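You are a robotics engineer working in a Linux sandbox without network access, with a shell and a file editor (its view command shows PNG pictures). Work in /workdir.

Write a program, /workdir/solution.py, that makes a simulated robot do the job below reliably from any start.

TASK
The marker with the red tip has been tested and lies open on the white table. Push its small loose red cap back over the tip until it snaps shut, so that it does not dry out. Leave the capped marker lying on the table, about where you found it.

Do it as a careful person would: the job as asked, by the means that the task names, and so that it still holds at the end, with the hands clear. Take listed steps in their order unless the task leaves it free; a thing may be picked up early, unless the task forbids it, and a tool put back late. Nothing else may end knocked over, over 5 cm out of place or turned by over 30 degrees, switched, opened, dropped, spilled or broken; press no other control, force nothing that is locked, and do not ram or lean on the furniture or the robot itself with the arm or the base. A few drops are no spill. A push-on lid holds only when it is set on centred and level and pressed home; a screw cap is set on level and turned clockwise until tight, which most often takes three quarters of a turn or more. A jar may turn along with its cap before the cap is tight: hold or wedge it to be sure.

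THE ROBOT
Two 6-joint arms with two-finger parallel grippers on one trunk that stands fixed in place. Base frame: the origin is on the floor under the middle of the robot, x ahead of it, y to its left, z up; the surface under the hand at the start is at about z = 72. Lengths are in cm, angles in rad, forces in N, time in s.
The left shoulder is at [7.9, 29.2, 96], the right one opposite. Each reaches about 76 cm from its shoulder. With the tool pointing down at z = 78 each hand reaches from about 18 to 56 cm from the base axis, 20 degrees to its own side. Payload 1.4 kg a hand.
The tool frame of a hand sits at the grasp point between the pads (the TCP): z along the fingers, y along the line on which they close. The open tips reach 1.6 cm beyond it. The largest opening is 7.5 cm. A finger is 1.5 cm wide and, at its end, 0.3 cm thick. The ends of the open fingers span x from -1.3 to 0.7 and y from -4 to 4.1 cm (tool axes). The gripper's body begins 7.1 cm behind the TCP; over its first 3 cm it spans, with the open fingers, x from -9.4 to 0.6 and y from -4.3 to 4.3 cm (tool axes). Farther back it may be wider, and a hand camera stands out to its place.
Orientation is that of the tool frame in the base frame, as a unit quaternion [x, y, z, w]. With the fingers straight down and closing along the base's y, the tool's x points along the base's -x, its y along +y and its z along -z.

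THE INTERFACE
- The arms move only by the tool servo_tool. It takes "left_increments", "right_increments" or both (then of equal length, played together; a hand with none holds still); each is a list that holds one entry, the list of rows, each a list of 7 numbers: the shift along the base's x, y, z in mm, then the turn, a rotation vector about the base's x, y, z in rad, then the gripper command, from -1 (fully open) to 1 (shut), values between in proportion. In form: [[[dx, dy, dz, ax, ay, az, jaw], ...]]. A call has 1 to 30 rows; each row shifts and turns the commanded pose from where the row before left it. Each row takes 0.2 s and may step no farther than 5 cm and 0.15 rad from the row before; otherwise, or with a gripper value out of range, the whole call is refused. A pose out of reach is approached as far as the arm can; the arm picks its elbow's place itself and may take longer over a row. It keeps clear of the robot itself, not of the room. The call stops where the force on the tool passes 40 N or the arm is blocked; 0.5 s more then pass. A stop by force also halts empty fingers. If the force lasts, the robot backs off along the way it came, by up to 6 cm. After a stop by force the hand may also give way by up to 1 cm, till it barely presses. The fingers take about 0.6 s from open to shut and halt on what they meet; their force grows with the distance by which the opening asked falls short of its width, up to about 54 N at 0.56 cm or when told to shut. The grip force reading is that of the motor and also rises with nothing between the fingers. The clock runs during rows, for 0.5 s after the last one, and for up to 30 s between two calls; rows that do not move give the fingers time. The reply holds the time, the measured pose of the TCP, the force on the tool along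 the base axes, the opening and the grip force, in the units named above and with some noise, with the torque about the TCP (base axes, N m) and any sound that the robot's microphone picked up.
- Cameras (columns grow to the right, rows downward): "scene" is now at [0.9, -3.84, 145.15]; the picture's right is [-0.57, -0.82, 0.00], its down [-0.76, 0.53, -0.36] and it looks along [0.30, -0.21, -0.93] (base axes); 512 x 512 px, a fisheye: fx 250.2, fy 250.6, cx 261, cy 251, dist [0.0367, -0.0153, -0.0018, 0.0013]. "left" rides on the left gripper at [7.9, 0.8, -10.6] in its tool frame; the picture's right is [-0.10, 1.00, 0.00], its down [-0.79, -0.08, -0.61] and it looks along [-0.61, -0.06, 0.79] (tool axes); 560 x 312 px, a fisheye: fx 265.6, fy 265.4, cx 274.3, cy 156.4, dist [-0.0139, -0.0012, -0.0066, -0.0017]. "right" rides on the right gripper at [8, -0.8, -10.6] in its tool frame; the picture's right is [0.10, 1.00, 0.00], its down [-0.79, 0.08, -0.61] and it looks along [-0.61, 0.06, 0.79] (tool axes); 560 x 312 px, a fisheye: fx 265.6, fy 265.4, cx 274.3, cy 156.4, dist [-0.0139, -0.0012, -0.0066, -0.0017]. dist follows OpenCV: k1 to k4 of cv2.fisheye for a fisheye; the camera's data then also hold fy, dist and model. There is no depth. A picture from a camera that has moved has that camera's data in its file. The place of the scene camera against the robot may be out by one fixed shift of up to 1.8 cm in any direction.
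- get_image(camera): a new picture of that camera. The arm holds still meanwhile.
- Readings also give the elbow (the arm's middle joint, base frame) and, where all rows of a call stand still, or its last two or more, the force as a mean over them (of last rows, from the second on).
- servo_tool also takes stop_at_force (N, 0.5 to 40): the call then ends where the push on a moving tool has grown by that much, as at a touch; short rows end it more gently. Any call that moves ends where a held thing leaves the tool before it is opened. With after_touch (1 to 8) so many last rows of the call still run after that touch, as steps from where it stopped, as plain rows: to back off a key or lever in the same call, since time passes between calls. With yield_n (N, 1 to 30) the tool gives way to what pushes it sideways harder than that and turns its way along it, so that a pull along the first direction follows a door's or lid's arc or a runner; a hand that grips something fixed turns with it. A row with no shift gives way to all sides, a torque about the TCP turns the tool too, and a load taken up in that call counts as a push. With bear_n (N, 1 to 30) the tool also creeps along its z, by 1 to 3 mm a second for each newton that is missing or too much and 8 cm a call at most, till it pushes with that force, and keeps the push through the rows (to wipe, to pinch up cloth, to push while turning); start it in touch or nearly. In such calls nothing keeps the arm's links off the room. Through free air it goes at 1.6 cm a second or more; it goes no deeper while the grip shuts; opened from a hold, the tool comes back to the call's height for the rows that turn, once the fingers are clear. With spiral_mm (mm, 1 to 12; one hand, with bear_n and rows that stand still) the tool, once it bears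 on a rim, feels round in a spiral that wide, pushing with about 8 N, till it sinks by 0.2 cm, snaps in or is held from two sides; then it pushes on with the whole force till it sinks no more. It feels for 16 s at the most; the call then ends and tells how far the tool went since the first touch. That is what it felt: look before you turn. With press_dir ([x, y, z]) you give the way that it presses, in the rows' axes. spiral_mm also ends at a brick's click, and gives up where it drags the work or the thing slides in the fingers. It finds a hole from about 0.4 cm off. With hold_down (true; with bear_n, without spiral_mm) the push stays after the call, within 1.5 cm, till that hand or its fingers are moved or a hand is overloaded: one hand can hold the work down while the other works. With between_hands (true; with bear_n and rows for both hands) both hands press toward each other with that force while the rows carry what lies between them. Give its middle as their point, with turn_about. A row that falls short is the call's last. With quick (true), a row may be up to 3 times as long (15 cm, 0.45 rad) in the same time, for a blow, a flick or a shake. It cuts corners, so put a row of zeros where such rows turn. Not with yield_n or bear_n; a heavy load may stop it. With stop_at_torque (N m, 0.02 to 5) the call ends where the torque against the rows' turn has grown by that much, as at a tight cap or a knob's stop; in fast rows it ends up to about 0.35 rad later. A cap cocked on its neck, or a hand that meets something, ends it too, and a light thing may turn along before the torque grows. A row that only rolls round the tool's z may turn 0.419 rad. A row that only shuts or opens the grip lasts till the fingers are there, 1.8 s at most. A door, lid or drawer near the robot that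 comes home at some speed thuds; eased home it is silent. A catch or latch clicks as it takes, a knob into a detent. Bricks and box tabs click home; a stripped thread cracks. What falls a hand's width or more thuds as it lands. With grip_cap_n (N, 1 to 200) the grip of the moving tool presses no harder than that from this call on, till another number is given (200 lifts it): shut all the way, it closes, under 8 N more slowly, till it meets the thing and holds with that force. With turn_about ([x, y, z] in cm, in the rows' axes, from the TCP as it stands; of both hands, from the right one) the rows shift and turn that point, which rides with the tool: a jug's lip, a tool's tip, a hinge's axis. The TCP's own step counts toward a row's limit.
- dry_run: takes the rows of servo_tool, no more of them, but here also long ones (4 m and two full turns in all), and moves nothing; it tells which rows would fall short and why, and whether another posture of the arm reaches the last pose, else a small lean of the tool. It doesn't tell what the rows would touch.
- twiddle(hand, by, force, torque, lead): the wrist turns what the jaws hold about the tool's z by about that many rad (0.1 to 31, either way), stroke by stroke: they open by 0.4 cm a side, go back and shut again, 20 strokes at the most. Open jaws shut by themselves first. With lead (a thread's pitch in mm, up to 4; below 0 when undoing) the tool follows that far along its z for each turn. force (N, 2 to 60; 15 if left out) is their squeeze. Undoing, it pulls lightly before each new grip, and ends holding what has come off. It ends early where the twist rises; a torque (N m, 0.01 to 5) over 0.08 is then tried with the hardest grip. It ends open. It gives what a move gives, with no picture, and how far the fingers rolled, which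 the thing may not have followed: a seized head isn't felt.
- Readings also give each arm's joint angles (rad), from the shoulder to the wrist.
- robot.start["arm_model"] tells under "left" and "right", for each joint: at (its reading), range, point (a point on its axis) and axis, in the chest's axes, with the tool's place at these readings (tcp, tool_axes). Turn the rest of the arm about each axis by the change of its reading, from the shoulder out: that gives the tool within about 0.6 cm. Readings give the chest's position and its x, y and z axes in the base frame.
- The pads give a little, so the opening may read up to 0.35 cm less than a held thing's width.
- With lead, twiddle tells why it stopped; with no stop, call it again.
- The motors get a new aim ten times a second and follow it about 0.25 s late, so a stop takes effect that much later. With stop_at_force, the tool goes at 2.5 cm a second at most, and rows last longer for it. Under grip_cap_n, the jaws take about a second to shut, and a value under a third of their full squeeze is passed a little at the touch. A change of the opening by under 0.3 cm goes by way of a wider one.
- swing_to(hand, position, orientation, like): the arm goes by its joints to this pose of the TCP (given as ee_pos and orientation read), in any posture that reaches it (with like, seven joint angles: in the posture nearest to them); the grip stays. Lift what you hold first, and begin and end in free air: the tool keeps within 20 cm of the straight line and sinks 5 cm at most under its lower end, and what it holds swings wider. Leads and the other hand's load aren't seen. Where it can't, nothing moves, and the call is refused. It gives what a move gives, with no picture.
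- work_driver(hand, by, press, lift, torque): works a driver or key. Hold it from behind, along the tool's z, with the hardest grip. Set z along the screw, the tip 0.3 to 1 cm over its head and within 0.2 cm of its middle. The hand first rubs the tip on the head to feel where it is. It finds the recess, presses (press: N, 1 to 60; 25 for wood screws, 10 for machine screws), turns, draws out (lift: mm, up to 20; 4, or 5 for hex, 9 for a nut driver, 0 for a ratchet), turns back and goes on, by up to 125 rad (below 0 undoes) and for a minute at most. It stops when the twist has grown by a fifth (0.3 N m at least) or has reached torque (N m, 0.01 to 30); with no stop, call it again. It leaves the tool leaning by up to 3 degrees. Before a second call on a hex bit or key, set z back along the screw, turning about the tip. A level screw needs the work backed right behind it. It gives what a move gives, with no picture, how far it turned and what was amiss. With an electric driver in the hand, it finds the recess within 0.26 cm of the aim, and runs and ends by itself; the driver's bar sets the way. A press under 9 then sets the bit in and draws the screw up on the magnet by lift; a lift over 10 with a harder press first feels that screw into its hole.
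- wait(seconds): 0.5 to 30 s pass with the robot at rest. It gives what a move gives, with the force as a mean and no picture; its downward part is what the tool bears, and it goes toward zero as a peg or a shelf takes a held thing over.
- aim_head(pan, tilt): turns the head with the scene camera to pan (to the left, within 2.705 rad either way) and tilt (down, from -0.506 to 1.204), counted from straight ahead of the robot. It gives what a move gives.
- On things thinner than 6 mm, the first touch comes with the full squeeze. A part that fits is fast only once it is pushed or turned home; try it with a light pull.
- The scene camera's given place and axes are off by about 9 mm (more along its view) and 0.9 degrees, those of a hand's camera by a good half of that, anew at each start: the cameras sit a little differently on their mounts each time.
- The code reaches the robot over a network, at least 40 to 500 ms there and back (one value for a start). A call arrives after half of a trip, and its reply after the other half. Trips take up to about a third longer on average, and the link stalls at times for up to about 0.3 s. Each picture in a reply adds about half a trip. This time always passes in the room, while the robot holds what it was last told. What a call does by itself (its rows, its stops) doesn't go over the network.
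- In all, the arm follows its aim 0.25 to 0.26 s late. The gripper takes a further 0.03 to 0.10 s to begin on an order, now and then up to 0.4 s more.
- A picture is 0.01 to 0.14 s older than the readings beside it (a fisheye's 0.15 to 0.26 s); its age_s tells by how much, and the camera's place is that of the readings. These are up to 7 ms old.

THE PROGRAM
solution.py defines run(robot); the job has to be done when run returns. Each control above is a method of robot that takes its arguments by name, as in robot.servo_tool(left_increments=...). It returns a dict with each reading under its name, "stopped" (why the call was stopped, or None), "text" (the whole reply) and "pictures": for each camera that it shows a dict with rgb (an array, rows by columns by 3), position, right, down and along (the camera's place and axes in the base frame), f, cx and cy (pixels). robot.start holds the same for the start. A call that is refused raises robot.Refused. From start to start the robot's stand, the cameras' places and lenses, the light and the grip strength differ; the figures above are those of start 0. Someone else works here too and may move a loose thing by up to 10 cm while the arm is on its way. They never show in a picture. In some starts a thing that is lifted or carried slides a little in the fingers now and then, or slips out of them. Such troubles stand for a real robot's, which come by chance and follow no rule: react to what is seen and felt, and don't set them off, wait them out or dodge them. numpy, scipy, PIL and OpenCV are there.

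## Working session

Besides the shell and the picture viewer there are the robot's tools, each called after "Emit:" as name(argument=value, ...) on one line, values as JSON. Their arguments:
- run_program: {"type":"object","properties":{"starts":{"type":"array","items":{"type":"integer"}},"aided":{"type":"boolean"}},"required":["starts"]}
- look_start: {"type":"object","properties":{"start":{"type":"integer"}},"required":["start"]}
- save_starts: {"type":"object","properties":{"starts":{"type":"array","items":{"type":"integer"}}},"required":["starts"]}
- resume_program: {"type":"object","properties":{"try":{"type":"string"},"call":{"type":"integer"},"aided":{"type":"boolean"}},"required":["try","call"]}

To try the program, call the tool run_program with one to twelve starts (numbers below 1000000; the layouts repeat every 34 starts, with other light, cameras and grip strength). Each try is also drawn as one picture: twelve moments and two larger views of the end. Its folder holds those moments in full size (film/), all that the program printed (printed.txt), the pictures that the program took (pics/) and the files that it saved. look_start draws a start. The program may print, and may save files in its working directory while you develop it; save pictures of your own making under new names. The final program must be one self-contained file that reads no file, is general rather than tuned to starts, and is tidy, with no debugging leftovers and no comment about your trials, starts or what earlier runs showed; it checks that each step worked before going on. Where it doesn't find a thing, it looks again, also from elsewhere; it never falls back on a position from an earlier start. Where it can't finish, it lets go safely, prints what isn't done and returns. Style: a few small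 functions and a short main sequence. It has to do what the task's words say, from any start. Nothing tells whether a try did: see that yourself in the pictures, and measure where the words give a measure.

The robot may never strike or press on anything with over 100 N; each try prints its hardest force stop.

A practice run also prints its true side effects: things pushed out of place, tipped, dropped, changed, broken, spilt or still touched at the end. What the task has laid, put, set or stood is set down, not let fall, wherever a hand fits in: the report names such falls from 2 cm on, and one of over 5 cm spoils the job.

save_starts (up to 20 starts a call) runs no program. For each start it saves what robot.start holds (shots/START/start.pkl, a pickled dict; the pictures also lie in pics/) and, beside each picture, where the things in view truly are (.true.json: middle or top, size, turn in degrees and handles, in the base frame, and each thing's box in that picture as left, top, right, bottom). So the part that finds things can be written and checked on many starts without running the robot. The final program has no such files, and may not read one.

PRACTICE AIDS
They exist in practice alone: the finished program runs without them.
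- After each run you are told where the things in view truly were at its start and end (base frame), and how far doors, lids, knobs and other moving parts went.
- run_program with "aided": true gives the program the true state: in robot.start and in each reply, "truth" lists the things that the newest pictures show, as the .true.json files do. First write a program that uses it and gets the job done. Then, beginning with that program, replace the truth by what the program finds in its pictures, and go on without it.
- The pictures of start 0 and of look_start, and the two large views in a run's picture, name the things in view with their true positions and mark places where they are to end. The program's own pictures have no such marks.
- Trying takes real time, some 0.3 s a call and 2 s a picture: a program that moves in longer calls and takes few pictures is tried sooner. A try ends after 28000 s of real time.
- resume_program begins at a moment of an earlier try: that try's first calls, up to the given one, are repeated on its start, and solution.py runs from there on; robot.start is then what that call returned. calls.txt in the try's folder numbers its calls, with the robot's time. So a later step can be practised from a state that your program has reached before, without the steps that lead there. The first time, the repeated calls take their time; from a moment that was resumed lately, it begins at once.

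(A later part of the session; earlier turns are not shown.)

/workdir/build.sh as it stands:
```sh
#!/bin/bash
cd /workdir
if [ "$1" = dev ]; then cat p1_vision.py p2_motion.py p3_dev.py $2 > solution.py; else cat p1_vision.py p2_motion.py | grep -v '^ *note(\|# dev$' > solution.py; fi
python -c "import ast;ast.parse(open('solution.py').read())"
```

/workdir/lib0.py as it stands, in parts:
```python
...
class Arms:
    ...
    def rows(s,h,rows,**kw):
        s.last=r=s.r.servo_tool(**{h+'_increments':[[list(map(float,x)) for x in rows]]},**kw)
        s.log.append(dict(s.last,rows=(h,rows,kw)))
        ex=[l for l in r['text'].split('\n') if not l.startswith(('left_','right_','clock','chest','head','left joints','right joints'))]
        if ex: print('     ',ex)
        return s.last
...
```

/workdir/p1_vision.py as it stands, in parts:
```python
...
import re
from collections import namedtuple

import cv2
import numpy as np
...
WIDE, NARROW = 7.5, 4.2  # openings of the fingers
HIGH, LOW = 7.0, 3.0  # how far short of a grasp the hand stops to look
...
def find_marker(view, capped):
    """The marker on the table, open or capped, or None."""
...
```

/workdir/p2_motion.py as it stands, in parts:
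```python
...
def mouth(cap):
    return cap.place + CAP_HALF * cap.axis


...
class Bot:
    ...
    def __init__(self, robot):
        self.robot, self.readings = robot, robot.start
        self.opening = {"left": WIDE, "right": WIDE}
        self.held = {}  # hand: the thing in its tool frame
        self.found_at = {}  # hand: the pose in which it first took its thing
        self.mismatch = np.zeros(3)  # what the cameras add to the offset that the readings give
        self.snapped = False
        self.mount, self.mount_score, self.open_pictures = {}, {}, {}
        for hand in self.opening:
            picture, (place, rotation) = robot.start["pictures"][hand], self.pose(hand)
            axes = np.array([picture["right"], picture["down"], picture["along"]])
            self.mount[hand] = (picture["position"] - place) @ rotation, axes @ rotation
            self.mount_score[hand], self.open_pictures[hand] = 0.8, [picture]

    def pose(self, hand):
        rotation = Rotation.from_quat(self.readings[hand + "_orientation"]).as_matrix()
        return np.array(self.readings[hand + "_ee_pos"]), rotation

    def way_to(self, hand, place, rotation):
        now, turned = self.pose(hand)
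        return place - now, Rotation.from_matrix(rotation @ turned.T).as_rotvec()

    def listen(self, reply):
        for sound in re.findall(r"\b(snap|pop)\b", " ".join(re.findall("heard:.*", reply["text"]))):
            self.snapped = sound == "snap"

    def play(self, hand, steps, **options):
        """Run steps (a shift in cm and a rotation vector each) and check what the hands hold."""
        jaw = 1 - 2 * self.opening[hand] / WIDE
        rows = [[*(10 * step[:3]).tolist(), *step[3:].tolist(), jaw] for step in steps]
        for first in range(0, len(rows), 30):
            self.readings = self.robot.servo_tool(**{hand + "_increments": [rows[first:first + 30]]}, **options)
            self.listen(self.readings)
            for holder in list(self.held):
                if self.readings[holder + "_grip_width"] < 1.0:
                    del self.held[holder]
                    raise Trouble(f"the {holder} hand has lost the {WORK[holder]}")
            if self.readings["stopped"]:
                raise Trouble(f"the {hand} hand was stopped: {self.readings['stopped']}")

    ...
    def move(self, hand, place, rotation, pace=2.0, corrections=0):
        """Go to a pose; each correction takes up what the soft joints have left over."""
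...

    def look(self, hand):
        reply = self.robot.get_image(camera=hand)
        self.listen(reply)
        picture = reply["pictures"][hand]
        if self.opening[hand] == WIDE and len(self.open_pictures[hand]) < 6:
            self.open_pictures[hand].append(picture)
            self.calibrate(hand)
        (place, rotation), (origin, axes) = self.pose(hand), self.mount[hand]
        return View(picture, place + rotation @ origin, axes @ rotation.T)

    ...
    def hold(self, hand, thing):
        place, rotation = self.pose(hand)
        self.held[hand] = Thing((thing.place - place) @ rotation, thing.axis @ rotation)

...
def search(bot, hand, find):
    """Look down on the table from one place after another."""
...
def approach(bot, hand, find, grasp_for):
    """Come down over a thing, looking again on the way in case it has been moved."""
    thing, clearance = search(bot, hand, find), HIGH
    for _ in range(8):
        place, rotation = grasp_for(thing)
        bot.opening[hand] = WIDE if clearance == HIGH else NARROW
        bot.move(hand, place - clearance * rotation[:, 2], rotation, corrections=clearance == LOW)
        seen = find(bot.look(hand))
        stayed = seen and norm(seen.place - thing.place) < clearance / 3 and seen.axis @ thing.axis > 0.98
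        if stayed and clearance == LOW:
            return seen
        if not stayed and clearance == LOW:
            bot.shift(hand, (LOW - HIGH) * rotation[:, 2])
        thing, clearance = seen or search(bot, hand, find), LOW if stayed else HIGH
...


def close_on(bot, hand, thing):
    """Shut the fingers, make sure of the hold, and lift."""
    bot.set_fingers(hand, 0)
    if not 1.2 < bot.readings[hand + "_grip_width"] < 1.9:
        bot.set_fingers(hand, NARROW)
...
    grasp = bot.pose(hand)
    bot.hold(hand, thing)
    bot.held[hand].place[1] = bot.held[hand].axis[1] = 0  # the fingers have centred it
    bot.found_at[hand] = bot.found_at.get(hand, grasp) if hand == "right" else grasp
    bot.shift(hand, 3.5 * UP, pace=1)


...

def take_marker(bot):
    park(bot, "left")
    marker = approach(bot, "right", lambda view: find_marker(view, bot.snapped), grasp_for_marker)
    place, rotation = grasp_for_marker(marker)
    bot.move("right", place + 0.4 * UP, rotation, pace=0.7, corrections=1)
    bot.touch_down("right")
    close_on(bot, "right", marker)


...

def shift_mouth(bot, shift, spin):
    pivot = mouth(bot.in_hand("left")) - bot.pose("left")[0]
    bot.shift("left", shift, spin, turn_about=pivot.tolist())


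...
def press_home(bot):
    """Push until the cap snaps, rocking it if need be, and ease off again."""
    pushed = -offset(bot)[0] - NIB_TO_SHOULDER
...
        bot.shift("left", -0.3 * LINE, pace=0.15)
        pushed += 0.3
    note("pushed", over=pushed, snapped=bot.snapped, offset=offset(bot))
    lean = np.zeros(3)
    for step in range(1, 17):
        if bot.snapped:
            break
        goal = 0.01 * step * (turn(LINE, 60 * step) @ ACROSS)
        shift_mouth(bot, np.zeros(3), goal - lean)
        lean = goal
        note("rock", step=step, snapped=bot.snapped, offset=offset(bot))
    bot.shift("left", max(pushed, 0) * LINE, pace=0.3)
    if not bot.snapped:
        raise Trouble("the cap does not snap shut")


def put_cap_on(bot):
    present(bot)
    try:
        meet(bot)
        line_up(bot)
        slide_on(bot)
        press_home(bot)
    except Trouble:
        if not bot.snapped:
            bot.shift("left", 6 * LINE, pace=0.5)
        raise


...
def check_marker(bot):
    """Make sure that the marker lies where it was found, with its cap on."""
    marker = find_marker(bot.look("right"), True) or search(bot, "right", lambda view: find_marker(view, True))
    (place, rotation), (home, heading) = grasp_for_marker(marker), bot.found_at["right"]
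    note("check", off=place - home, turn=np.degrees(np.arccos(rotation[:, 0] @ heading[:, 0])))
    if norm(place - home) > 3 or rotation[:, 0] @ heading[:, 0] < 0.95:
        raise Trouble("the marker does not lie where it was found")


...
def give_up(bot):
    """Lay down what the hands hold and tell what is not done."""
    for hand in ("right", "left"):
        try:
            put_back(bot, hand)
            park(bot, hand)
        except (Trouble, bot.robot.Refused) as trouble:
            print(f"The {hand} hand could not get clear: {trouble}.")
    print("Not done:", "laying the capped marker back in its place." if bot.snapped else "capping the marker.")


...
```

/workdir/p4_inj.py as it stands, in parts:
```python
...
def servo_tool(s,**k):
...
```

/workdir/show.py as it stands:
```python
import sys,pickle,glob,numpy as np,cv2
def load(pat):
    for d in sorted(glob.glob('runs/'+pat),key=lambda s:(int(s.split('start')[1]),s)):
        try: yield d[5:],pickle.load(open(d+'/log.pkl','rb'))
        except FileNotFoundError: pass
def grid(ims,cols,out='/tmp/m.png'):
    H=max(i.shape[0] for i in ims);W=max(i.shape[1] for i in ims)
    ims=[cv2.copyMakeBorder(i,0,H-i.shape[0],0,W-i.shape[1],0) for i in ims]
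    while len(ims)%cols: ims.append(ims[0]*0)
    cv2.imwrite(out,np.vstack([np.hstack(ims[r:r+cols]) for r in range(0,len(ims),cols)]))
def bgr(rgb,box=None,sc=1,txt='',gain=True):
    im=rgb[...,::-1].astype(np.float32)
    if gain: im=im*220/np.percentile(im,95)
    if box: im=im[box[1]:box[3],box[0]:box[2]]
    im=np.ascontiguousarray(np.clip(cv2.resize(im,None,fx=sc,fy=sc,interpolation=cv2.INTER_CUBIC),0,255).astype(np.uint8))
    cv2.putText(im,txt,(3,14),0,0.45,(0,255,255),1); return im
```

```bash
cd /workdir && python - <<'E'
def sub(f,a,b):
    s=open(f).read(); assert s.count(a)==1,(a,s.count(a)); open(f,'w').write(s.replace(a,b))
p='p2_motion.py'
sub(p,'''            self.readings = self.robot.servo_tool(**{hand + "_increments": [rows[first:first + 30]]}, **options)
''','''            options[hand + "_increments"] = [rows[first:first + 30]]
            self.readings = self.robot.servo_tool(**options)
''')
sub(p,'''        place, rotation = grasp_for(thing)
        bot.opening[hand] = WIDE if clearance == HIGH else NARROW
        bot.move(hand, place - clearance * rotation[:, 2], rotation, corrections=clearance == LOW)
''','''        (place, rotation), low = grasp_for(thing), clearance == LOW
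        bot.opening[hand] = NARROW if low else WIDE
        bot.move(hand, place - clearance * rotation[:, 2], rotation, corrections=int(low))
''')
sub(p,'''        if stayed and clearance == LOW:
            return seen
        if not stayed and clearance == LOW:
''','''        if low and stayed:
            return seen
        if low:
''')
sub(p,'''    grasp = bot.pose(hand)
    bot.hold(hand, thing)''','''    bot.hold(hand, thing)''')
sub(p,'''    bot.found_at[hand] = bot.found_at.get(hand, grasp) if hand == "right" else grasp
''','''    if hand == "left" or hand not in bot.found_at:  # the marker goes back to its first place
        bot.found_at[hand] = bot.pose(hand)
''')
sub(p,'# hand: the pose in which it first took its thing','# hand: the pose in which it puts its thing back')
sub(p,'''    marker = find_marker(bot.look("right"), True) or search(bot, "right", lambda view: find_marker(view, True))
''','''    find = partial(find_marker, capped=True)
    marker = find(bot.look("right")) or search(bot, "right", find)
''')
sub(p,'lambda view: find_marker(view, bot.snapped)','partial(find_marker, capped=bot.snapped)')
sub('p1_vision.py','from collections import namedtuple\n','from collections import namedtuple\nfrom functools import partial\n')
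sub(p,'''    print("Not done:", "laying the capped marker back in its place." if bot.snapped else "capping the marker.")
''','''    if bot.snapped:
        print("Not done: the marker is capped, but not known to lie where it was found.")
    else:
        print("Not done: the marker is not capped.")
''')
sub(p,'''    def way_to(self, hand, place, rotation):
''','''    def way_to(self, hand, place, rotation):
        """The shift and the rotation vector that lead to a pose."""
''')
sub(p,'''    def listen(self, reply):
''','''    def listen(self, reply):
        """The cap snaps as it shuts and pops as it comes off."""
''')
sub(p,'''    def look(self, hand):
''','''    def look(self, hand):
        """Take a picture; the first few with open fingers also calibrate the camera."""
''')
sub(p,'''def shift_mouth(bot, shift, spin):
''','''def shift_mouth(bot, shift, spin):
    """Move the cap, turning it about its mouth."""
''')
sub(p,'''def put_cap_on(bot):
''','''def put_cap_on(bot):
    """Bring cap and marker together; if that fails, draw the cap clear of the nib."""
''')
sub(p,'''    marker = approach(bot, "right", partial''','''    marker = approach(bot, "right", partial''')
sub(p,'''def take_marker(bot):
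''','''def take_marker(bot):
    """Take the marker by its barrel, with the fingertips on the table."""
''')
E
./build.sh; sed -n '1,52p;405,700p' solution.py; python - <<'E'
import ast,re
s=open('/workdir/solution.py').read(); t=ast.parse(s)
names=[n.name for n in ast.walk(t) if isinstance(n,(ast.FunctionDef,ast.ClassDef))]+[x.id for n in t.body if isinstance(n,ast.Assign) for x in ast.walk(n.targets[0]) if isinstance(x,ast.Name)]
print('unused',[n for n in names if len(re.findall(r'\b'+n+r'\b',s))<2], 'note' in s, 'open(' in s, 'truth' in s)
E
```

```text
"""Cap the red marker: the right hand holds the marker, the left hand pushes the cap on.

Lengths are in cm. A pose is a pair (position, rotation matrix) in the base frame.
"""
import re
from collections import namedtuple
from functools import partial

import cv2
import numpy as np
from scipy.ndimage import map_coordinates
from scipy.optimize import least_squares
from scipy.spatial.transform import Rotation

AHEAD, LEFT, UP = np.eye(3)
TABLE = 72.0
SHOULDER = {"left": np.array([7.9, 29.2, 96.0]), "right": np.array([7.9, -29.2, 96.0])}
FINGERTIPS = np.array([[0.6, -3.9, 1.6], [0.6, 3.9, 1.6]])  # of the open hand, in its tool frame
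FINGER_OUTLINES = (  # in pixels from each tip, in the left camera; the right one sees them mirrored
    [(-18.2, 25), (-2.2, 0.7), (0, 0), (2.8, 1), (6.8, 14), (7.4, 25)],
    [(-3.2, 25), (-4.2, 14), (-3.3, 1.5), (0, 0), (2, 1), (21, 25)],
)

BARREL_RADIUS, NIB_TO_TAIL, NIB_TO_SHOULDER = 0.8, 12.9, 2.45
CAP_RADIUS, CAP_TOP_RADIUS, CAP_HALF = 0.835, 0.765, 1.67
EDGE_LOSS = 0.6  # pixels that a red patch loses to its bright surroundings

WIDE, NARROW = 7.5, 4.2  # openings of the fingers
HIGH, LOW = 7.0, 3.0  # how far short of a grasp the hand stops to look
GRIP_BEHIND_NIB = 4.0
WORK = {"left": "cap", "right": "marker"}
LOOKOUTS = {
    "left": [(38, 3), (30, 3), (39, 12), (28, -6), (23, 4), (30, 12), (40, 18)],
    "right": [(31, -12), (24, -12), (38, -12), (31, -21), (31, -3), (38, -21), (22, -21)],
}
TURNING_SPOT = np.array([39.0, 2.0, TABLE + 2.8])  # here the left wrist has room to stand a cap up

# The nib is raised to MEETING and points along LINE; ACROSS is level and NORMAL points upward.
MEETING = np.array([38.0, -4.0, TABLE + 8.3])
FRAME = Rotation.from_euler("ZY", [105, -25], degrees=True).as_matrix()
LINE, ACROSS, NORMAL = FRAME.T
NEAR, FAR = 1.8, 5.0  # gaps between cap and nib at which the cameras look
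MOST_PUSH = 3.0  # how far the soft arms are sent beyond the place where the cap is home

Blob = namedtuple("Blob", "ray outline span")  # unit rays; span is the widest angle across it
Thing = namedtuple("Thing", "place axis")  # marker: nib, tail to nib; cap: middle, top to mouth


class Trouble(Exception):
    """A step did not work out."""


            bot.shift(hand, (LOW - HIGH) * rotation[:, 2])
        thing, clearance = seen or search(bot, hand, find), LOW if stayed else HIGH
    raise Trouble(f"the {hand} hand does not get over the {WORK[hand]}")


def close_on(bot, hand, thing):
    """Shut the fingers, make sure of the hold, and lift."""
    bot.set_fingers(hand, 0)
    if not 1.2 < bot.readings[hand + "_grip_width"] < 1.9:
        bot.set_fingers(hand, NARROW)
        raise Trouble(f"the {hand} hand has missed the {WORK[hand]}")
    bot.hold(hand, thing)
    bot.held[hand].place[1] = bot.held[hand].axis[1] = 0  # the fingers have centred it
    if hand == "left" or hand not in bot.found_at:  # the marker goes back to its first place
        bot.found_at[hand] = bot.pose(hand)
    bot.shift(hand, 3.5 * UP, pace=1)


def see_held_cap(bot, view):
    """Renew the cap's place in the left hand by its mouth end; the other may lie in shadow."""
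    guess = bot.in_hand("left")
    blob = find_cap_blob(view, guess.place, 2.0)
    if blob:
        along = blob.outline @ guess.axis
        front = blob._replace(outline=blob.outline[along > np.percentile(along, 60)])
        guess = Thing(guess.place - 0.5 * unit(guess.axis - blob.ray * (blob.ray @ guess.axis)), guess.axis)
        frame = np.column_stack([blob.ray, *np.linalg.svd(blob.ray[None])[2][1:]])
        cap, misfit = fit_cap(view, front, guess, frame, (0.3, 2, 2), (0.2, 0.2, 0.2))
        if np.median(abs(misfit)) < 1.0:
            bot.hold("left", cap)
            return cap
    raise Trouble("the cap is not seen in the left hand")


def see_held_marker(bot, view):
    """Renew the nib's place in the right hand."""
    guess, (place, rotation) = bot.in_hand("right"), bot.pose("right")
    ray = find_nib(view, guess.place, 1.5)
    if ray is None:
        raise Trouble("the nib is not seen in the right hand")
    down = np.cross(guess.axis, rotation[:, 1])
    bot.hold("right", Thing(view.on_plane(ray, place + 0.8 * down, down), guess.axis))


def take_cap(bot):
    """Take the cap by its top, standing it on its mouth first if need be."""
    park(bot, "right")
    for _ in range(6):
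        cap = approach(bot, "left", find_cap, grasp_for_cap)
        bot.move("left", *grasp_for_cap(cap), pace=0.7, corrections=2)
        if abs(cap.axis[2]) < 0.7:
            bot.touch_down("left")
        close_on(bot, "left", cap)
        release = plan_for_cap(cap)[1]
        if release is None:
            return
        put_down(bot, "left", TURNING_SPOT, release)
    raise Trouble("the cap does not stand up")


def take_marker(bot):
    """Take the marker by its barrel, with the fingertips on the table."""
    park(bot, "left")
    marker = approach(bot, "right", partial(find_marker, capped=bot.snapped), grasp_for_marker)
    place, rotation = grasp_for_marker(marker)
    bot.move("right", place + 0.4 * UP, rotation, pace=0.7, corrections=1)
    bot.touch_down("right")
    close_on(bot, "right", marker)


def park(bot, hand):
    """Bring a hand to its own side: low if it holds the cap, else high."""
    if hand in bot.held:
        bot.move(hand, np.array([33, 16, TABLE + 6]), pointing_down(-AHEAD, 20))
        return
    if bot.pose(hand)[0][2] < TABLE + 8:
        bot.shift(hand, 7 * UP)
    bot.move(hand, np.array([33, 16 if hand == "left" else -26, TABLE + 18]), pointing_down(-AHEAD))


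def put_down(bot, hand, place, rotation):
    """Lower the held thing until it touches the table, let go and draw back."""
    bot.move(hand, place + 3 * UP, rotation, corrections=1)
    bot.move(hand, place + 0.5 * UP, rotation, pace=0.7, corrections=1)
    bot.touch_down(hand)
    del bot.held[hand]
    bot.set_fingers(hand, NARROW)
    bot.shift(hand, -8 * rotation[:, 2], pace=1)


def put_back(bot, hand):
    if hand in bot.held:
        park(bot, "left" if hand == "right" else "right")
        put_down(bot, hand, *bot.found_at[hand])


# ---------------------------------------------------------------- capping

def aligning(axis, along, closing):
    """The hand's rotation that turns a held axis along one way and the tool's y along another."""
    return Rotation.align_vectors([along, closing], [axis, LEFT])[0].as_matrix()


def present(bot):
    """Raise the nib to the meeting place and bring the cap before it, well apart."""
    see_held_marker(bot, bot.look("right"))
    see_held_cap(bot, bot.look("left"))
    nib, cap = bot.held["right"], bot.held["left"]
    rotation = turn(ACROSS, -2) @ aligning(nib.axis, LINE, -ACROSS)
    bot.move("right", MEETING - rotation @ nib.place, rotation, corrections=1)
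    rotation = aligning(cap.axis, -LINE, -NORMAL)
    bot.move("left", MEETING + FAR * LINE - rotation @ mouth(cap), rotation, corrections=1)


def offset(bot):
    """Where the cap's mouth is from the nib, as (gap, aside, height)."""
    return (mouth(bot.in_hand("left")) - bot.in_hand("right").place) @ FRAME + bot.mismatch


def sight_nib(bot):
    """Look at the nib from the left hand and tell by how much the offset is out."""
    view = bot.look("left")
    sight = mouth(see_held_cap(bot, view)) - FRAME @ offset(bot) - view.origin
    ray = find_nib(view, view.origin + sight, 4.0)
    if ray is None:
        raise Trouble("the left camera does not see the nib")
    return (sight - ray * (ray @ sight)) @ FRAME


def sight_cap(bot, view):
    """Correct gap and aside by the right camera. Returns the cap, or None if it is not seen."""
    nib, height = bot.in_hand("right"), offset(bot)[2]
    blob = find_cap_blob(view, nib.place + 1.5 * nib.axis, 3.5)
    if blob is None:
        return None
    outline = blob.outline[np.linalg.norm(np.cross(blob.outline, nib.place - view.origin), axis=1) > 0.5]
    points = np.array([view.on_plane(ray, nib.place + height * NORMAL, NORMAL) for ray in outline])
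    front = points[points @ LINE < (points @ LINE).min() + 0.5]
    guess = Thing(front.mean(axis=0) + CAP_HALF * nib.axis, -nib.axis)
    cap, misfit = fit_cap(view, blob._replace(outline=outline), guess, FRAME, (2, 2, 0.05), (1, 2, 10))
    if np.mean(abs(misfit) < 0.8) < 0.4:
        return None
    bot.mismatch[:2] += ((mouth(cap) - nib.place) @ FRAME - offset(bot))[:2]
    return cap


def shift_mouth(bot, shift, spin):
    """Move the cap, turning it about its mouth."""
    pivot = mouth(bot.in_hand("left")) - bot.pose("left")[0]
    bot.shift("left", shift, spin, turn_about=pivot.tolist())


def steer(bot, gap, stride):
    """Advance the cap until this gap is left, keeping it on the line by the readings."""
    for _ in range(2 + int((offset(bot)[0] - gap + 0.6) / stride)):
        error = offset(bot)
        if error[0] < gap + stride / 2:
            return
        sideways = np.clip(0.7 * error[1:], -0.6 * stride, 0.6 * stride)
        bot.shift("left", -FRAME @ np.r_[stride, sideways])
    raise Trouble("the cap catches on the tip")


def meet(bot):
    """Feel the way toward the nib until both cameras have had their say on the offset."""
    bot.mismatch = np.zeros(3)
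    bot.mismatch += sight_nib(bot)
    for gap in (3.8, 2.8, 1.8, 0.8):
        steer(bot, gap, 0.5)
        if sight_cap(bot, bot.look("right")):
            return
    raise Trouble("the right camera does not see the cap")


def line_up(bot):
    """Turn the cap onto the marker's line and bring its mouth a little before the nib.

    The left camera tells the height, and from two distances the pitch; the right one the rest.
    """
    spin = np.zeros(3)
    for attempt in range(6):
        shift_mouth(bot, FRAME @ ([FAR + 1.5, 0, 0] - offset(bot)), spin)
        steer(bot, FAR, 0.5)
        bot.mismatch[2] += sight_nib(bot)[2]
        far = offset(bot)[0]
        steer(bot, NEAR + 0.7, 0.5)
        drift = sight_nib(bot)[2] / (far - offset(bot)[0])
        bot.mismatch[2] += drift * far
        steer(bot, NEAR, 0.25)
        view = bot.look("right")
        see_held_marker(bot, view)
        cap = sight_cap(bot, view)
        if cap is None:
            raise Trouble("the right camera does not see the cap")
        pitch, yaw = drift - bot.in_hand("left").axis @ NORMAL, -cap.axis @ ACROSS
        if norm(offset(bot) - [NEAR, 0, 0]) < 0.5 and max(abs(yaw), abs(pitch)) < 0.025 + 0.005 * attempt:
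            return
        spin = pitch * ACROSS - yaw * NORMAL
    raise Trouble("cap and marker do not come into line")


def slide_on(bot):
    """Slide the cap over the nib, up to the marker's shoulder."""
    for gap in (0.8, 0.1, -0.7, -1.4, -2.1):
        steer(bot, gap, 0.25)
        sight_cap(bot, bot.look("right"))


def press_home(bot):
    """Push until the cap snaps, rocking it if need be, and ease off again."""
    pushed = -offset(bot)[0] - NIB_TO_SHOULDER
    while not bot.snapped and pushed < MOST_PUSH:
        bot.shift("left", -0.3 * LINE, pace=0.15)
        pushed += 0.3
    lean = np.zeros(3)
    for step in range(1, 17):
        if bot.snapped:
            break
        goal = 0.01 * step * (turn(LINE, 60 * step) @ ACROSS)
        shift_mouth(bot, np.zeros(3), goal - lean)
        lean = goal
    bot.shift("left", max(pushed, 0) * LINE, pace=0.3)
    if not bot.snapped:
        raise Trouble("the cap does not snap shut")


def put_cap_on(bot):
    """Bring cap and marker together; if that fails, draw the cap clear of the nib."""
    present(bot)
    try:
        meet(bot)
        line_up(bot)
        slide_on(bot)
        press_home(bot)
    except Trouble:
        if not bot.snapped:
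            bot.shift("left", 6 * LINE, pace=0.5)
        raise


def release_cap(bot):
    del bot.held["left"]
    bot.set_fingers("left", NARROW)
    bot.shift("left", 7 * LINE, pace=1)


def check_marker(bot):
    """Make sure that the marker lies where it was found, with its cap on."""
    find = partial(find_marker, capped=True)
    marker = find(bot.look("right")) or search(bot, "right", find)
    (place, rotation), (home, heading) = grasp_for_marker(marker), bot.found_at["right"]
    if norm(place - home) > 3 or rotation[:, 0] @ heading[:, 0] < 0.95:
        raise Trouble("the marker does not lie where it was found")


# ---------------------------------------------------------------- the job

def do_job(bot):
    """Do what is still left to do. Each try at capping begins with empty hands."""
    if not bot.snapped:
        put_back(bot, "right")
        put_back(bot, "left")
        take_cap(bot)
        take_marker(bot)
        put_cap_on(bot)
    if "left" in bot.held:
        release_cap(bot)
    if "right" not in bot.held:
        take_marker(bot)
    put_back(bot, "right")
    check_marker(bot)


def give_up(bot):
    """Lay down what the hands hold and tell what is not done."""
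    for hand in ("right", "left"):
        try:
            put_back(bot, hand)
            park(bot, hand)
        except (Trouble, bot.robot.Refused) as trouble:
            print(f"The {hand} hand could not get clear: {trouble}.")
    if bot.snapped:
        print("Not done: the marker is capped, but not known to lie where it was found.")
    else:
        print("Not done: the marker is not capped.")


def run(robot):
    bot = Bot(robot)
    for _ in range(6):
        try:
            do_job(bot)
            print("The marker is capped and lies where it was found.")
            return
        except (Trouble, robot.Refused) as trouble:
            print(f"Setback: {trouble}.")
unused ['run'] False False False
```

```bash
cd /workdir && sed -i 's|range(2 + int((offset(bot)\[0\] - gap + 0.6) / stride))|range(2 + int(max(offset(bot)[0] - gap + 0.6, 0) / stride))|' p2_motion.py && ./build.sh && grep -n 'range(2 + int' solution.py && tail -4 solution.py && cp solution.py clean_v2.py && md5sum solution.py
```

```text
559:    for _ in range(2 + int(max(offset(bot)[0] - gap + 0.6, 0) / stride)):
            return
        except (Trouble, robot.Refused) as trouble:
            print(f"Setback: {trouble}.")
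    give_up(bot)
179feeefb5b6d4c71aa0a352d4645e0b  solution.py
```

Emit:
run_program(starts=[20000,20001,20002,20003,20004,20005,20006,20007,20008,20009,20010,20011])

```text
start 20000: the program ran to its end; ended at 120 s after 111 calls; force stops 0; side effects: none; picture: runs/022_start20000/film.png
truly, at the start (base frame, cm): marker middle [31.4, -10.0, 72.8], turned -90.0 degrees; marker cap middle [38.0, 4.0, 73.7], turned -90.0 degrees; refill pot cap middle [40.5, -27.5, 77.2], turned -2.0 degrees; ink refill pot middle [40.5, -27.5, 74.8], turned -2.0 degrees; refill pot cap middle [41.0, -35.5, 77.2], turned -16.0 degrees; ruler middle [38.8, 24.0, 72.1], turned -88.0 degrees; ink refill pot middle [41.0, -35.5, 74.8], turned -16.0 degrees; refill pot cap middle [40.0, -43.5, 77.2], turned -32.0 degrees; ink refill pot middle [40.0, -43.5, 74.8], turned -32.0 degrees; paper strip middle [63.1, 22.6, 72.4], its own corners [[48.2, 27.2, 72.0], [48.3, 17.9, 73.8], [78.0, 18.2, 73.3], [77.9, 27.6, 72.0]], 100% lying open
truly, at the end (base frame, cm): marker middle [31.4, -10.1, 72.8], turned -91.0 degrees; marker cap middle [25.9, -10.0, 72.9], turned 89.0 degrees; ruler middle [38.8, 24.0, 72.1], turned -88.0 degrees; refill pot cap middle [40.5, -27.5, 77.2], turned -2.0 degrees; ink refill pot middle [40.5, -27.5, 74.8], turned -2.0 degrees; refill pot cap middle [41.0, -35.5, 77.2], turned -16.0 degrees; ink refill pot middle [41.0, -35.5, 74.8], turned -16.0 degrees; refill pot cap middle [40.0, -43.5, 77.2], turned -32.0 degrees; paper strip middle [63.1, 22.6, 72.4], its own corners [[48.2, 27.2, 72.0], [48.3, 17.9, 73.8], [78.0, 18.2, 73.3], [77.9, 27.6, 72.0]], 100% lying open; ink refill pot middle [40.0, -43.5, 74.8],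 turned -32.0 degrees; marker cap middle [37.8, 51.8, 73.2], turned 178.0 degrees; marker cap middle [44.1, 51.8, 73.2], turned 2.0 degrees; marker middle [40.8, 56.7, 73.1], turned -2.0 degrees
The marker is capped and lies where it was found.

start 20001: the program ran to its end; ended at 107 s after 92 calls; force stops 0; side effects: none; picture: runs/022_start20001/film.png
truly, at the start (base frame, cm): marker middle [36.4, -10.0, 72.8], turned -90.0 degrees; refill pot cap middle [45.5, -27.5, 77.2], turned -2.0 degrees; ink refill pot middle [45.5, -27.5, 74.8], turned -2.0 degrees; refill pot cap middle [46.0, -35.5, 77.2], turned -16.0 degrees; marker cap middle [43.0, 4.0, 73.7], turned -90.0 degrees; ink refill pot middle [46.0, -35.5, 74.8], turned -16.0 degrees; ruler middle [43.8, 24.0, 72.1], turned -88.0 degrees; refill pot cap middle [45.0, -43.5, 77.2], turned -32.0 degrees; ink refill pot middle [45.0, -43.5, 74.8], turned -32.0 degrees
truly, at the end (base frame, cm): marker middle [36.5, -9.4, 72.8], turned -89.0 degrees; marker cap middle [31.0, -9.5, 72.9], turned 90.0 degrees; refill pot cap middle [45.5, -27.5, 77.2], turned -2.0 degrees; ink refill pot middle [45.5, -27.5, 74.8], turned -2.0 degrees; ruler middle [43.8, 24.0, 72.1], turned -88.0 degrees; refill pot cap middle [46.0, -35.5, 77.2], turned -16.0 degrees; ink refill pot middle [46.0, -35.5, 74.8], turned -16.0 degrees; refill pot cap middle [45.0, -43.5, 77.2], turned -32.0 degrees; ink refill pot middle [45.0, -43.5, 74.8], turned -32.0 degrees; paper strip middle [68.1, 22.6, 72.4], its own corners [[53.2, 27.2, 72.0], [53.3, 17.9, 73.8], [83.0, 18.2, 73.3], [82.9, 27.6, 72.0]], 100% lying open; marker cap middle [42.8, 51.8, 73.2], turned 178.0 degrees; marker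 cap middle [49.1, 51.8, 73.2], turned 2.0 degrees; marker middle [45.8, 56.7, 73.1], turned -2.0 degrees
The marker is capped and lies where it was found.

start 20002: the program ran to its end; ended at 114 s after 100 calls; force stops 0; side effects: none; picture: runs/022_start20002/film.png
truly, at the start (base frame, cm): marker middle [36.4, -15.0, 72.8], turned -90.0 degrees; refill pot cap middle [45.5, -32.5, 77.2], turned -2.0 degrees; marker cap middle [43.0, -1.0, 73.7], turned -90.0 degrees; ink refill pot middle [45.5, -32.5, 74.8], turned -2.0 degrees; refill pot cap middle [46.0, -40.5, 77.2], turned -16.0 degrees; ink refill pot middle [46.0, -40.5, 74.8], turned -16.0 degrees; ruler middle [43.8, 19.0, 72.1], turned -88.0 degrees; refill pot cap middle [45.0, -48.5, 77.2], turned -32.0 degrees; ink refill pot middle [45.0, -48.5, 74.8], turned -32.0 degrees
truly, at the end (base frame, cm): marker middle [36.4, -16.3, 72.8], turned -91.0 degrees; marker cap middle [30.9, -16.2, 72.9], turned 88.0 degrees; refill pot cap middle [45.5, -32.5, 77.2], turned -2.0 degrees; ink refill pot middle [45.5, -32.5, 74.8], turned -2.0 degrees; ruler middle [43.8, 19.0, 72.1], turned -88.0 degrees; refill pot cap middle [46.0, -40.5, 77.2], turned -16.0 degrees; ink refill pot middle [46.0, -40.5, 74.8], turned -16.0 degrees; refill pot cap middle [45.0, -48.5, 77.2], turned -32.0 degrees; ink refill pot middle [45.0, -48.5, 74.8], turned -32.0 degrees; marker cap middle [42.8, 46.8, 73.2], turned 178.0 degrees; marker cap middle [49.1, 46.8, 73.2], turned 2.0 degrees; paper strip middle [68.1, 17.6, 72.4], its own corners [[53.2, 22.2, 72.0], [53.3, 12.9, 73.8], [83.0, 13.2, 73.3], [82.9, 22.6, 72.0]], 100% lying open; marker middle [45.8, 51.7, 73.1],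 turned -2.0 degrees; marker middle [42.8, 52.3, 73.1], turned 178.0 degrees; tray of untested markers middle [47.5, 52.0, 72.7], turned -90.0 degrees; marker middle [49.1, 52.3, 73.1], turned 2.0 degrees
The marker is capped and lies where it was found.

start 20003: the program ran to its end; ended at 120 s after 106 calls; force stops 0; side effects: none; picture: runs/022_start20003/film.png
truly, at the start (base frame, cm): marker middle [41.4, -10.0, 72.8], turned -90.0 degrees; marker cap middle [48.0, 4.0, 73.7], turned -90.0 degrees; ruler middle [48.8, 24.0, 72.1], turned -88.0 degrees; refill pot cap middle [50.5, -27.5, 77.2], turned -2.0 degrees; ink refill pot middle [50.5, -27.5, 74.8], turned -2.0 degrees; refill pot cap middle [51.0, -35.5, 77.2], turned -16.0 degrees; ink refill pot middle [51.0, -35.5, 74.8], turned -16.0 degrees; refill pot cap middle [50.0, -43.5, 77.2], turned -32.0 degrees; ink refill pot middle [50.0, -43.5, 74.8], turned -32.0 degrees; paper strip middle [73.1, 22.6, 72.4], its own corners [[58.2, 27.2, 72.0], [58.3, 17.9, 73.8], [88.0, 18.2, 73.3], [87.9, 27.6, 72.0]], 100% lying open; marker cap middle [47.8, 51.8, 73.2], turned 178.0 degrees; marker cap middle [54.1, 51.8, 73.2], turned 2.0 degrees
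truly, at the end (base frame, cm): marker middle [41.6, -9.8, 72.8], turned -89.0 degrees; marker cap middle [36.1, -9.9, 72.9], turned 90.0 degrees; refill pot cap middle [50.5, -27.5, 77.2], turned -2.0 degrees; ink refill pot middle [50.5, -27.5, 74.8], turned -2.0 degrees; ruler middle [48.8, 24.0, 72.1], turned -88.0 degrees; refill pot cap middle [51.0, -35.5, 77.2], turned -16.0 degrees; ink refill pot middle [51.0, -35.5, 74.8], turned -16.0 degrees; refill pot cap middle [50.0, -43.5, 77.2], turned -32.0 degrees; ink refill pot middle [50.0, -43.5, 74.8], turned -32.0 degrees; marker cap middle [47.8, 51.8, 73.2], turned 178.0 degrees; paper strip middle [73.1, 22.6, 72.4], its own corners [[58.2, 27.2, 72.0], [58.3, 17.9, 73.8], [88.0, 18.2, 73.3], [87.9, 27.6, 72.0]], 100% lying open; marker cap middle [54.1, 51.8, 73.2], turned 2.0 degrees
The marker is capped and lies where it was found.

start 20004: the program ran to its end; ended at 135 s after 109 calls; force stops 0; side effects: none; picture: runs/022_start20004/film.png
truly, at the start (base frame, cm): marker middle [31.4, -10.0, 72.8], turned -90.0 degrees; refill pot cap middle [40.5, -27.5, 77.2], turned -2.0 degrees; ink refill pot middle [40.5, -27.5, 74.8], turned -2.0 degrees; marker cap middle [38.0, 4.0, 73.7], turned -90.0 degrees; refill pot cap middle [41.0, -35.5, 77.2], turned -16.0 degrees; ink refill pot middle [41.0, -35.5, 74.8], turned -16.0 degrees; ruler middle [38.8, 24.0, 72.1], turned -88.0 degrees; refill pot cap middle [40.0, -43.5, 77.2], turned -32.0 degrees; ink refill pot middle [40.0, -43.5, 74.8], turned -32.0 degrees
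truly, at the end (base frame, cm): marker middle [31.3, -9.8, 72.8], turned -90.0 degrees; marker cap middle [25.8, -9.9, 72.9], turned 90.0 degrees; refill pot cap middle [40.5, -27.5, 77.2], turned -2.0 degrees; ruler middle [38.8, 24.0, 72.1], turned -88.0 degrees; ink refill pot middle [40.5, -27.5, 74.8], turned -2.0 degrees; refill pot cap middle [41.0, -35.5, 77.2], turned -16.0 degrees; ink refill pot middle [41.0, -35.5, 74.8], turned -16.0 degrees; refill pot cap middle [40.0, -43.5, 77.2], turned -32.0 degrees; ink refill pot middle [40.0, -43.5, 74.8], turned -32.0 degrees; paper strip middle [63.1, 22.6, 72.4], its own corners [[48.2, 27.2, 72.0], [48.3, 17.9, 73.8], [78.0, 18.2, 73.3], [77.9, 27.6, 72.0]], 100% lying open; marker cap middle [37.8, 51.8, 73.2], turned 178.0 degrees; marker cap middle [44.1, 51.8, 73.2], turned 2.0 degrees; marker middle [40.8, 56.7, 73.1], turned -2.0 degrees
The marker is capped and lies where it was found.

start 20005: the program ran to its end; ended at 119 s after 89 calls; force stops 0; side effects: none; picture: runs/022_start20005/film.png
truly, at the start (base frame, cm): marker middle [36.4, -10.0, 72.8], turned -90.0 degrees; refill pot cap middle [45.5, -27.5, 77.2], turned -2.0 degrees; ink refill pot middle [45.5, -27.5, 74.8], turned -2.0 degrees; refill pot cap middle [46.0, -35.5, 77.2], turned -16.0 degrees; ink refill pot middle [46.0, -35.5, 74.8], turned -16.0 degrees; marker cap middle [43.0, 4.0, 73.7], turned -90.0 degrees; ruler middle [43.8, 24.0, 72.1], turned -88.0 degrees; refill pot cap middle [45.0, -43.5, 77.2], turned -32.0 degrees; ink refill pot middle [45.0, -43.5, 74.8], turned -32.0 degrees
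truly, at the end (base frame, cm): marker middle [36.4, -9.5, 72.8], turned -89.0 degrees; marker cap middle [30.8, -9.6, 72.9], turned 90.0 degrees; refill pot cap middle [45.5, -27.5, 77.2], turned -2.0 degrees; ink refill pot middle [45.5, -27.5, 74.8], turned -2.0 degrees; ruler middle [43.8, 24.0, 72.1], turned -88.0 degrees; refill pot cap middle [46.0, -35.5, 77.2], turned -16.0 degrees; ink refill pot middle [46.0, -35.5, 74.8], turned -16.0 degrees; refill pot cap middle [45.0, -43.5, 77.2], turned -32.0 degrees; ink refill pot middle [45.0, -43.5, 74.8], turned -32.0 degrees; paper strip middle [68.1, 22.6, 72.4], its own corners [[53.2, 27.2, 72.0], [53.3, 17.9, 73.8], [83.0, 18.2, 73.3], [82.9, 27.6, 72.0]], 100% lying open; marker cap middle [42.8, 51.8, 73.2], turned 178.0 degrees; marker cap middle [49.1, 51.8, 73.2], turned 2.0 degrees; marker middle [45.8, 56.7, 73.1], turned -2.0 degrees
The marker is capped and lies where it was found.

start 20006: the program ran to its end; ended at 119 s after 110 calls; force stops 0; side effects: none; picture: runs/022_start20006/film.png
truly, at the start (base frame, cm): marker middle [36.4, -15.0, 72.8], turned -90.0 degrees; marker cap middle [43.0, -1.0, 73.7], turned -90.0 degrees; ruler middle [43.8, 19.0, 72.1], turned -88.0 degrees; refill pot cap middle [45.5, -32.5, 77.2], turned -2.0 degrees; ink refill pot middle [45.5, -32.5, 74.8], turned -2.0 degrees; refill pot cap middle [46.0, -40.5, 77.2], turned -16.0 degrees; ink refill pot middle [46.0, -40.5, 74.8], turned -16.0 degrees; refill pot cap middle [45.0, -48.5, 77.2], turned -32.0 degrees; ink refill pot middle [45.0, -48.5, 74.8], turned -32.0 degrees; paper strip middle [68.1, 17.6, 72.4], its own corners [[53.2, 22.2, 72.0], [53.3, 12.9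, 73.8], [83.0, 13.2, 73.3], [82.9, 22.6, 72.0]], 100% lying open; marker cap middle [42.8, 46.8, 73.2], turned 178.0 degrees
truly, at the end (base frame, cm): marker middle [36.2, -14.9, 72.8], turned -91.0 degrees; marker cap middle [30.7, -14.9, 72.9], turned 89.0 degrees; refill pot cap middle [45.5, -32.5, 77.2], turned -2.0 degrees; ruler middle [43.8, 19.0, 72.1], turned -88.0 degrees; ink refill pot middle [45.5, -32.5, 74.8], turned -2.0 degrees; refill pot cap middle [46.0, -40.5, 77.2], turned -16.0 degrees; ink refill pot middle [46.0, -40.5, 74.8], turned -16.0 degrees; refill pot cap middle [45.0, -48.5, 77.2], turned -32.0 degrees; ink refill pot middle [45.0, -48.5, 74.8], turned -32.0 degrees; marker cap middle [42.8, 46.8, 73.2], turned 178.0 degrees; marker cap middle [49.1, 46.8, 73.2], turned 2.0 degrees; paper strip middle [68.1, 17.6, 72.4], its own corners [[53.2, 22.2, 72.0], [53.3, 12.9, 73.8], [83.0, 13.2, 73.3], [82.9, 22.6, 72.0]], 100% lying open; marker middle [45.8, 51.7, 73.1], turned -2.0 degrees; marker middle [42.8, 52.3, 73.1], turned 178.0 degrees; tray of untested markers middle [47.5, 52.0, 72.7], turned -90.0 degrees; marker middle [49.1, 52.3, 73.1], turned 2.0 degrees
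The marker is capped and lies where it was found.

start 20007: the program ran to its end; ended at 124 s after 108 calls; force stops 0; side effects: none; picture: runs/022_start20007/film.png
truly, at the start (base frame, cm): marker middle [41.4, -10.0, 72.8], turned -90.0 degrees; marker cap middle [48.0, 4.0, 73.7], turned -90.0 degrees; refill pot cap middle [50.5, -27.5, 77.2], turned -2.0 degrees; ruler middle [48.8, 24.0, 72.1], turned -88.0 degrees; ink refill pot middle [50.5, -27.5, 74.8], turned -2.0 degrees; refill pot cap middle [51.0, -35.5, 77.2], turned -16.0 degrees; ink refill pot middle [51.0, -35.5, 74.8], turned -16.0 degrees; refill pot cap middle [50.0, -43.5, 77.2], turned -32.0 degrees; ink refill pot middle [50.0, -43.5, 74.8], turned -32.0 degrees
truly, at the end (base frame, cm): marker middle [41.7, -9.6, 72.8], turned -90.0 degrees; marker cap middle [36.2, -9.6, 72.9], turned 89.0 degrees; refill pot cap middle [50.5, -27.5, 77.2], turned -2.0 degrees; ink refill pot middle [50.5, -27.5, 74.8], turned -2.0 degrees; ruler middle [48.8, 24.0, 72.1], turned -88.0 degrees; refill pot cap middle [51.0, -35.5, 77.2], turned -16.0 degrees; ink refill pot middle [51.0, -35.5, 74.8], turned -16.0 degrees; refill pot cap middle [50.0, -43.5, 77.2], turned -32.0 degrees; ink refill pot middle [50.0, -43.5, 74.8], turned -32.0 degrees; marker cap middle [47.8, 51.8, 73.2], turned 178.0 degrees; paper strip middle [73.1, 22.6, 72.4], its own corners [[58.2, 27.2, 72.0], [58.3, 17.9, 73.8], [88.0, 18.2, 73.3], [87.9, 27.6, 72.0]], 100% lying open; marker cap middle [54.1, 51.8, 73.2], turned 2.0 degrees
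The marker is capped and lies where it was found.

start 20008: the program ran to its end; ended at 115 s after 107 calls; force stops 0; side effects: none; picture: runs/022_start20008/film.png
truly, at the start (base frame, cm): marker middle [31.4, -10.0, 72.8], turned -90.0 degrees; marker cap middle [38.0, 4.0, 73.7], turned -90.0 degrees; refill pot cap middle [40.5, -27.5, 77.2], turned -2.0 degrees; ink refill pot middle [40.5, -27.5, 74.8], turned -2.0 degrees; refill pot cap middle [41.0, -35.5, 77.2], turned -16.0 degrees; ruler middle [38.8, 24.0, 72.1], turned -88.0 degrees; ink refill pot middle [41.0, -35.5, 74.8], turned -16.0 degrees; refill pot cap middle [40.0, -43.5, 77.2], turned -32.0 degrees; ink refill pot middle [40.0, -43.5, 74.8], turned -32.0 degrees
truly, at the end (base frame, cm): marker middle [31.3, -9.4, 72.8], turned -91.0 degrees; marker cap middle [25.8, -9.3, 72.9], turned 89.0 degrees; ruler middle [38.8, 24.0, 72.1], turned -88.0 degrees; refill pot cap middle [40.5, -27.5, 77.2], turned -2.0 degrees; ink refill pot middle [40.5, -27.5, 74.8], turned -2.0 degrees; refill pot cap middle [41.0, -35.5, 77.2], turned -16.0 degrees; ink refill pot middle [41.0, -35.5, 74.8], turned -16.0 degrees; refill pot cap middle [40.0, -43.5, 77.2], turned -32.0 degrees; paper strip middle [63.1, 22.6, 72.4], its own corners [[48.2, 27.2, 72.0], [48.3, 17.9, 73.8], [78.0, 18.2, 73.3], [77.9, 27.6, 72.0]], 100% lying open; ink refill pot middle [40.0, -43.5, 74.8], turned -32.0 degrees; marker cap middle [37.8, 51.8, 73.2], turned 178.0 degrees; marker cap middle [44.1, 51.8, 73.2], turned 2.0 degrees; marker middle [40.8, 56.7, 73.1], turned -2.0 degrees; tray of untested markers middle [42.5, 57.0, 72.7], turned -90.0 degrees; marker middle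 [37.8, 57.3, 73.1], turned 178.0 degrees
The marker is capped and lies where it was found.

start 20009: the program ran to its end; ended at 110 s after 91 calls; force stops 0; side effects: none; picture: runs/022_start20009/film.png
truly, at the start (base frame, cm): marker middle [36.4, -10.0, 72.8], turned -90.0 degrees; ruler middle [43.8, 24.0, 72.1], turned -88.0 degrees; marker cap middle [43.0, 4.0, 73.7], turned -90.0 degrees; refill pot cap middle [45.5, -27.5, 77.2], turned -2.0 degrees; ink refill pot middle [45.5, -27.5, 74.8], turned -2.0 degrees; refill pot cap middle [46.0, -35.5, 77.2], turned -16.0 degrees; ink refill pot middle [46.0, -35.5, 74.8], turned -16.0 degrees; paper strip middle [68.1, 22.6, 72.4], its own corners [[53.2, 27.2, 72.0], [53.3, 17.9, 73.8], [83.0, 18.2, 73.3], [82.9, 27.6, 72.0]], 100% lying open; refill pot cap middle [45.0, -43.5, 77.2], turned -32.0 degrees; ink refill pot middle [45.0, -43.5, 74.8], turned -32.0 degrees; marker cap middle [42.8, 51.8, 73.2], turned 178.0 degrees; marker cap middle [49.1, 51.8, 73.2], turned 2.0 degrees; marker middle [45.8, 56.7, 73.1], turned -2.0 degrees
truly, at the end (base frame, cm): marker middle [36.3, -9.6, 72.8], turned -89.0 degrees; marker cap middle [30.8, -9.7, 72.9], turned 90.0 degrees; refill pot cap middle [45.5, -27.5, 77.2], turned -2.0 degrees; ink refill pot middle [45.5, -27.5, 74.8], turned -2.0 degrees; ruler middle [43.8, 24.0, 72.1], turned -88.0 degrees; refill pot cap middle [46.0, -35.5, 77.2], turned -16.0 degrees; ink refill pot middle [46.0, -35.5, 74.8], turned -16.0 degrees; refill pot cap middle [45.0, -43.5, 77.2], turned -32.0 degrees; ink refill pot middle [45.0, -43.5, 74.8], turned -32.0 degrees; paper strip middle [68.1, 22.6, 72.4], its own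 corners [[53.2, 27.2, 72.0], [53.3, 17.9, 73.8], [83.0, 18.2, 73.3], [82.9, 27.6, 72.0]], 100% lying open; marker cap middle [49.1, 51.8, 73.2], turned 2.0 degrees
The marker is capped and lies where it was found.

start 20010: the program ran to its end; ended at 139 s after 94 calls; force stops 0; side effects: none; picture: runs/022_start20010/film.png
truly, at the start (base frame, cm): marker middle [36.4, -15.0, 72.8], turned -90.0 degrees; refill pot cap middle [45.5, -32.5, 77.2], turned -2.0 degrees; ink refill pot middle [45.5, -32.5, 74.8], turned -2.0 degrees; refill pot cap middle [46.0, -40.5, 77.2], turned -16.0 degrees; ink refill pot middle [46.0, -40.5, 74.8], turned -16.0 degrees; marker cap middle [43.0, -1.0, 73.7], turned -90.0 degrees; refill pot cap middle [45.0, -48.5, 77.2], turned -32.0 degrees; ink refill pot middle [45.0, -48.5, 74.8], turned -32.0 degrees; ruler middle [43.8, 19.0, 72.1], turned -88.0 degrees
truly, at the end (base frame, cm): marker middle [36.1, -15.9, 72.8], turned -91.0 degrees; marker cap middle [30.6, -15.8, 72.9], turned 89.0 degrees; refill pot cap middle [45.5, -32.5, 77.2], turned -2.0 degrees; ink refill pot middle [45.5, -32.5, 74.8], turned -2.0 degrees; ruler middle [43.8, 19.0, 72.1], turned -88.0 degrees; refill pot cap middle [46.0, -40.5, 77.2], turned -16.0 degrees; ink refill pot middle [46.0, -40.5, 74.8], turned -16.0 degrees; refill pot cap middle [45.0, -48.5, 77.2], turned -32.0 degrees; ink refill pot middle [45.0, -48.5, 74.8], turned -32.0 degrees; marker cap middle [42.8, 46.8, 73.2], turned 178.0 degrees; marker cap middle [49.1, 46.8, 73.2], turned 2.0 degrees; paper strip middle [68.1, 17.6, 72.4], its own corners [[53.2, 22.2, 72.0], [53.3, 12.9, 73.8], [83.0, 13.2, 73.3], [82.9, 22.6,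 72.0]], 100% lying open; marker middle [45.8, 51.7, 73.1], turned -2.0 degrees; marker middle [42.8, 52.3, 73.1], turned 178.0 degrees; tray of untested markers middle [47.5, 52.0, 72.7], turned -90.0 degrees; marker middle [49.1, 52.3, 73.1], turned 2.0 degrees
The marker is capped and lies where it was found.

start 20011: the program ran to its end; ended at 118 s after 107 calls; force stops 0; side effects: none; picture: runs/022_start20011/film.png
truly, at the start (base frame, cm): marker middle [41.4, -10.0, 72.8], turned -90.0 degrees; refill pot cap middle [50.5, -27.5, 77.2], turned -2.0 degrees; ink refill pot middle [50.5, -27.5, 74.8], turned -2.0 degrees; refill pot cap middle [51.0, -35.5, 77.2], turned -16.0 degrees; marker cap middle [48.0, 4.0, 73.7], turned -90.0 degrees; ink refill pot middle [51.0, -35.5, 74.8], turned -16.0 degrees; ruler middle [48.8, 24.0, 72.1], turned -88.0 degrees; refill pot cap middle [50.0, -43.5, 77.2], turned -32.0 degrees; ink refill pot middle [50.0, -43.5, 74.8], turned -32.0 degrees
truly, at the end (base frame, cm): marker middle [41.5, -9.9, 72.8], turned -90.0 degrees; marker cap middle [35.9, -9.9, 72.9], turned 89.0 degrees; refill pot cap middle [50.5, -27.5, 77.2], turned -2.0 degrees; ink refill pot middle [50.5, -27.5, 74.8], turned -2.0 degrees; ruler middle [48.8, 24.0, 72.1], turned -88.0 degrees; refill pot cap middle [51.0, -35.5, 77.2], turned -16.0 degrees; ink refill pot middle [51.0, -35.5, 74.8], turned -16.0 degrees; refill pot cap middle [50.0, -43.5, 77.2], turned -32.0 degrees; ink refill pot middle [50.0, -43.5, 74.8], turned -32.0 degrees; marker cap middle [47.8, 51.8, 73.2], turned 178.0 degrees; paper strip middle [73.1, 22.6, 72.4], its own corners [[58.2, 27.2, 72.0], [58.3, 17.9, 73.8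], [88.0, 18.2, 73.3], [87.9, 27.6, 72.0]], 100% lying open
The marker is capped and lies where it was found.
```

```bash
cd /workdir && python - <<'E'
import glob,cv2,numpy as np
from show import grid,bgr
ims=[]
for d in sorted(glob.glob('runs/022_*')):
    f=sorted(glob.glob(d+'/pics/*_right.png'))[-1]
    ims.append(bgr(cv2.imread(f)[...,::-1],(195,20,365,220),1.3,d[14:]))
grid(ims,6)
E
md5sum solution.py
```

```text
179feeefb5b6d4c71aa0a352d4645e0b  solution.py
```

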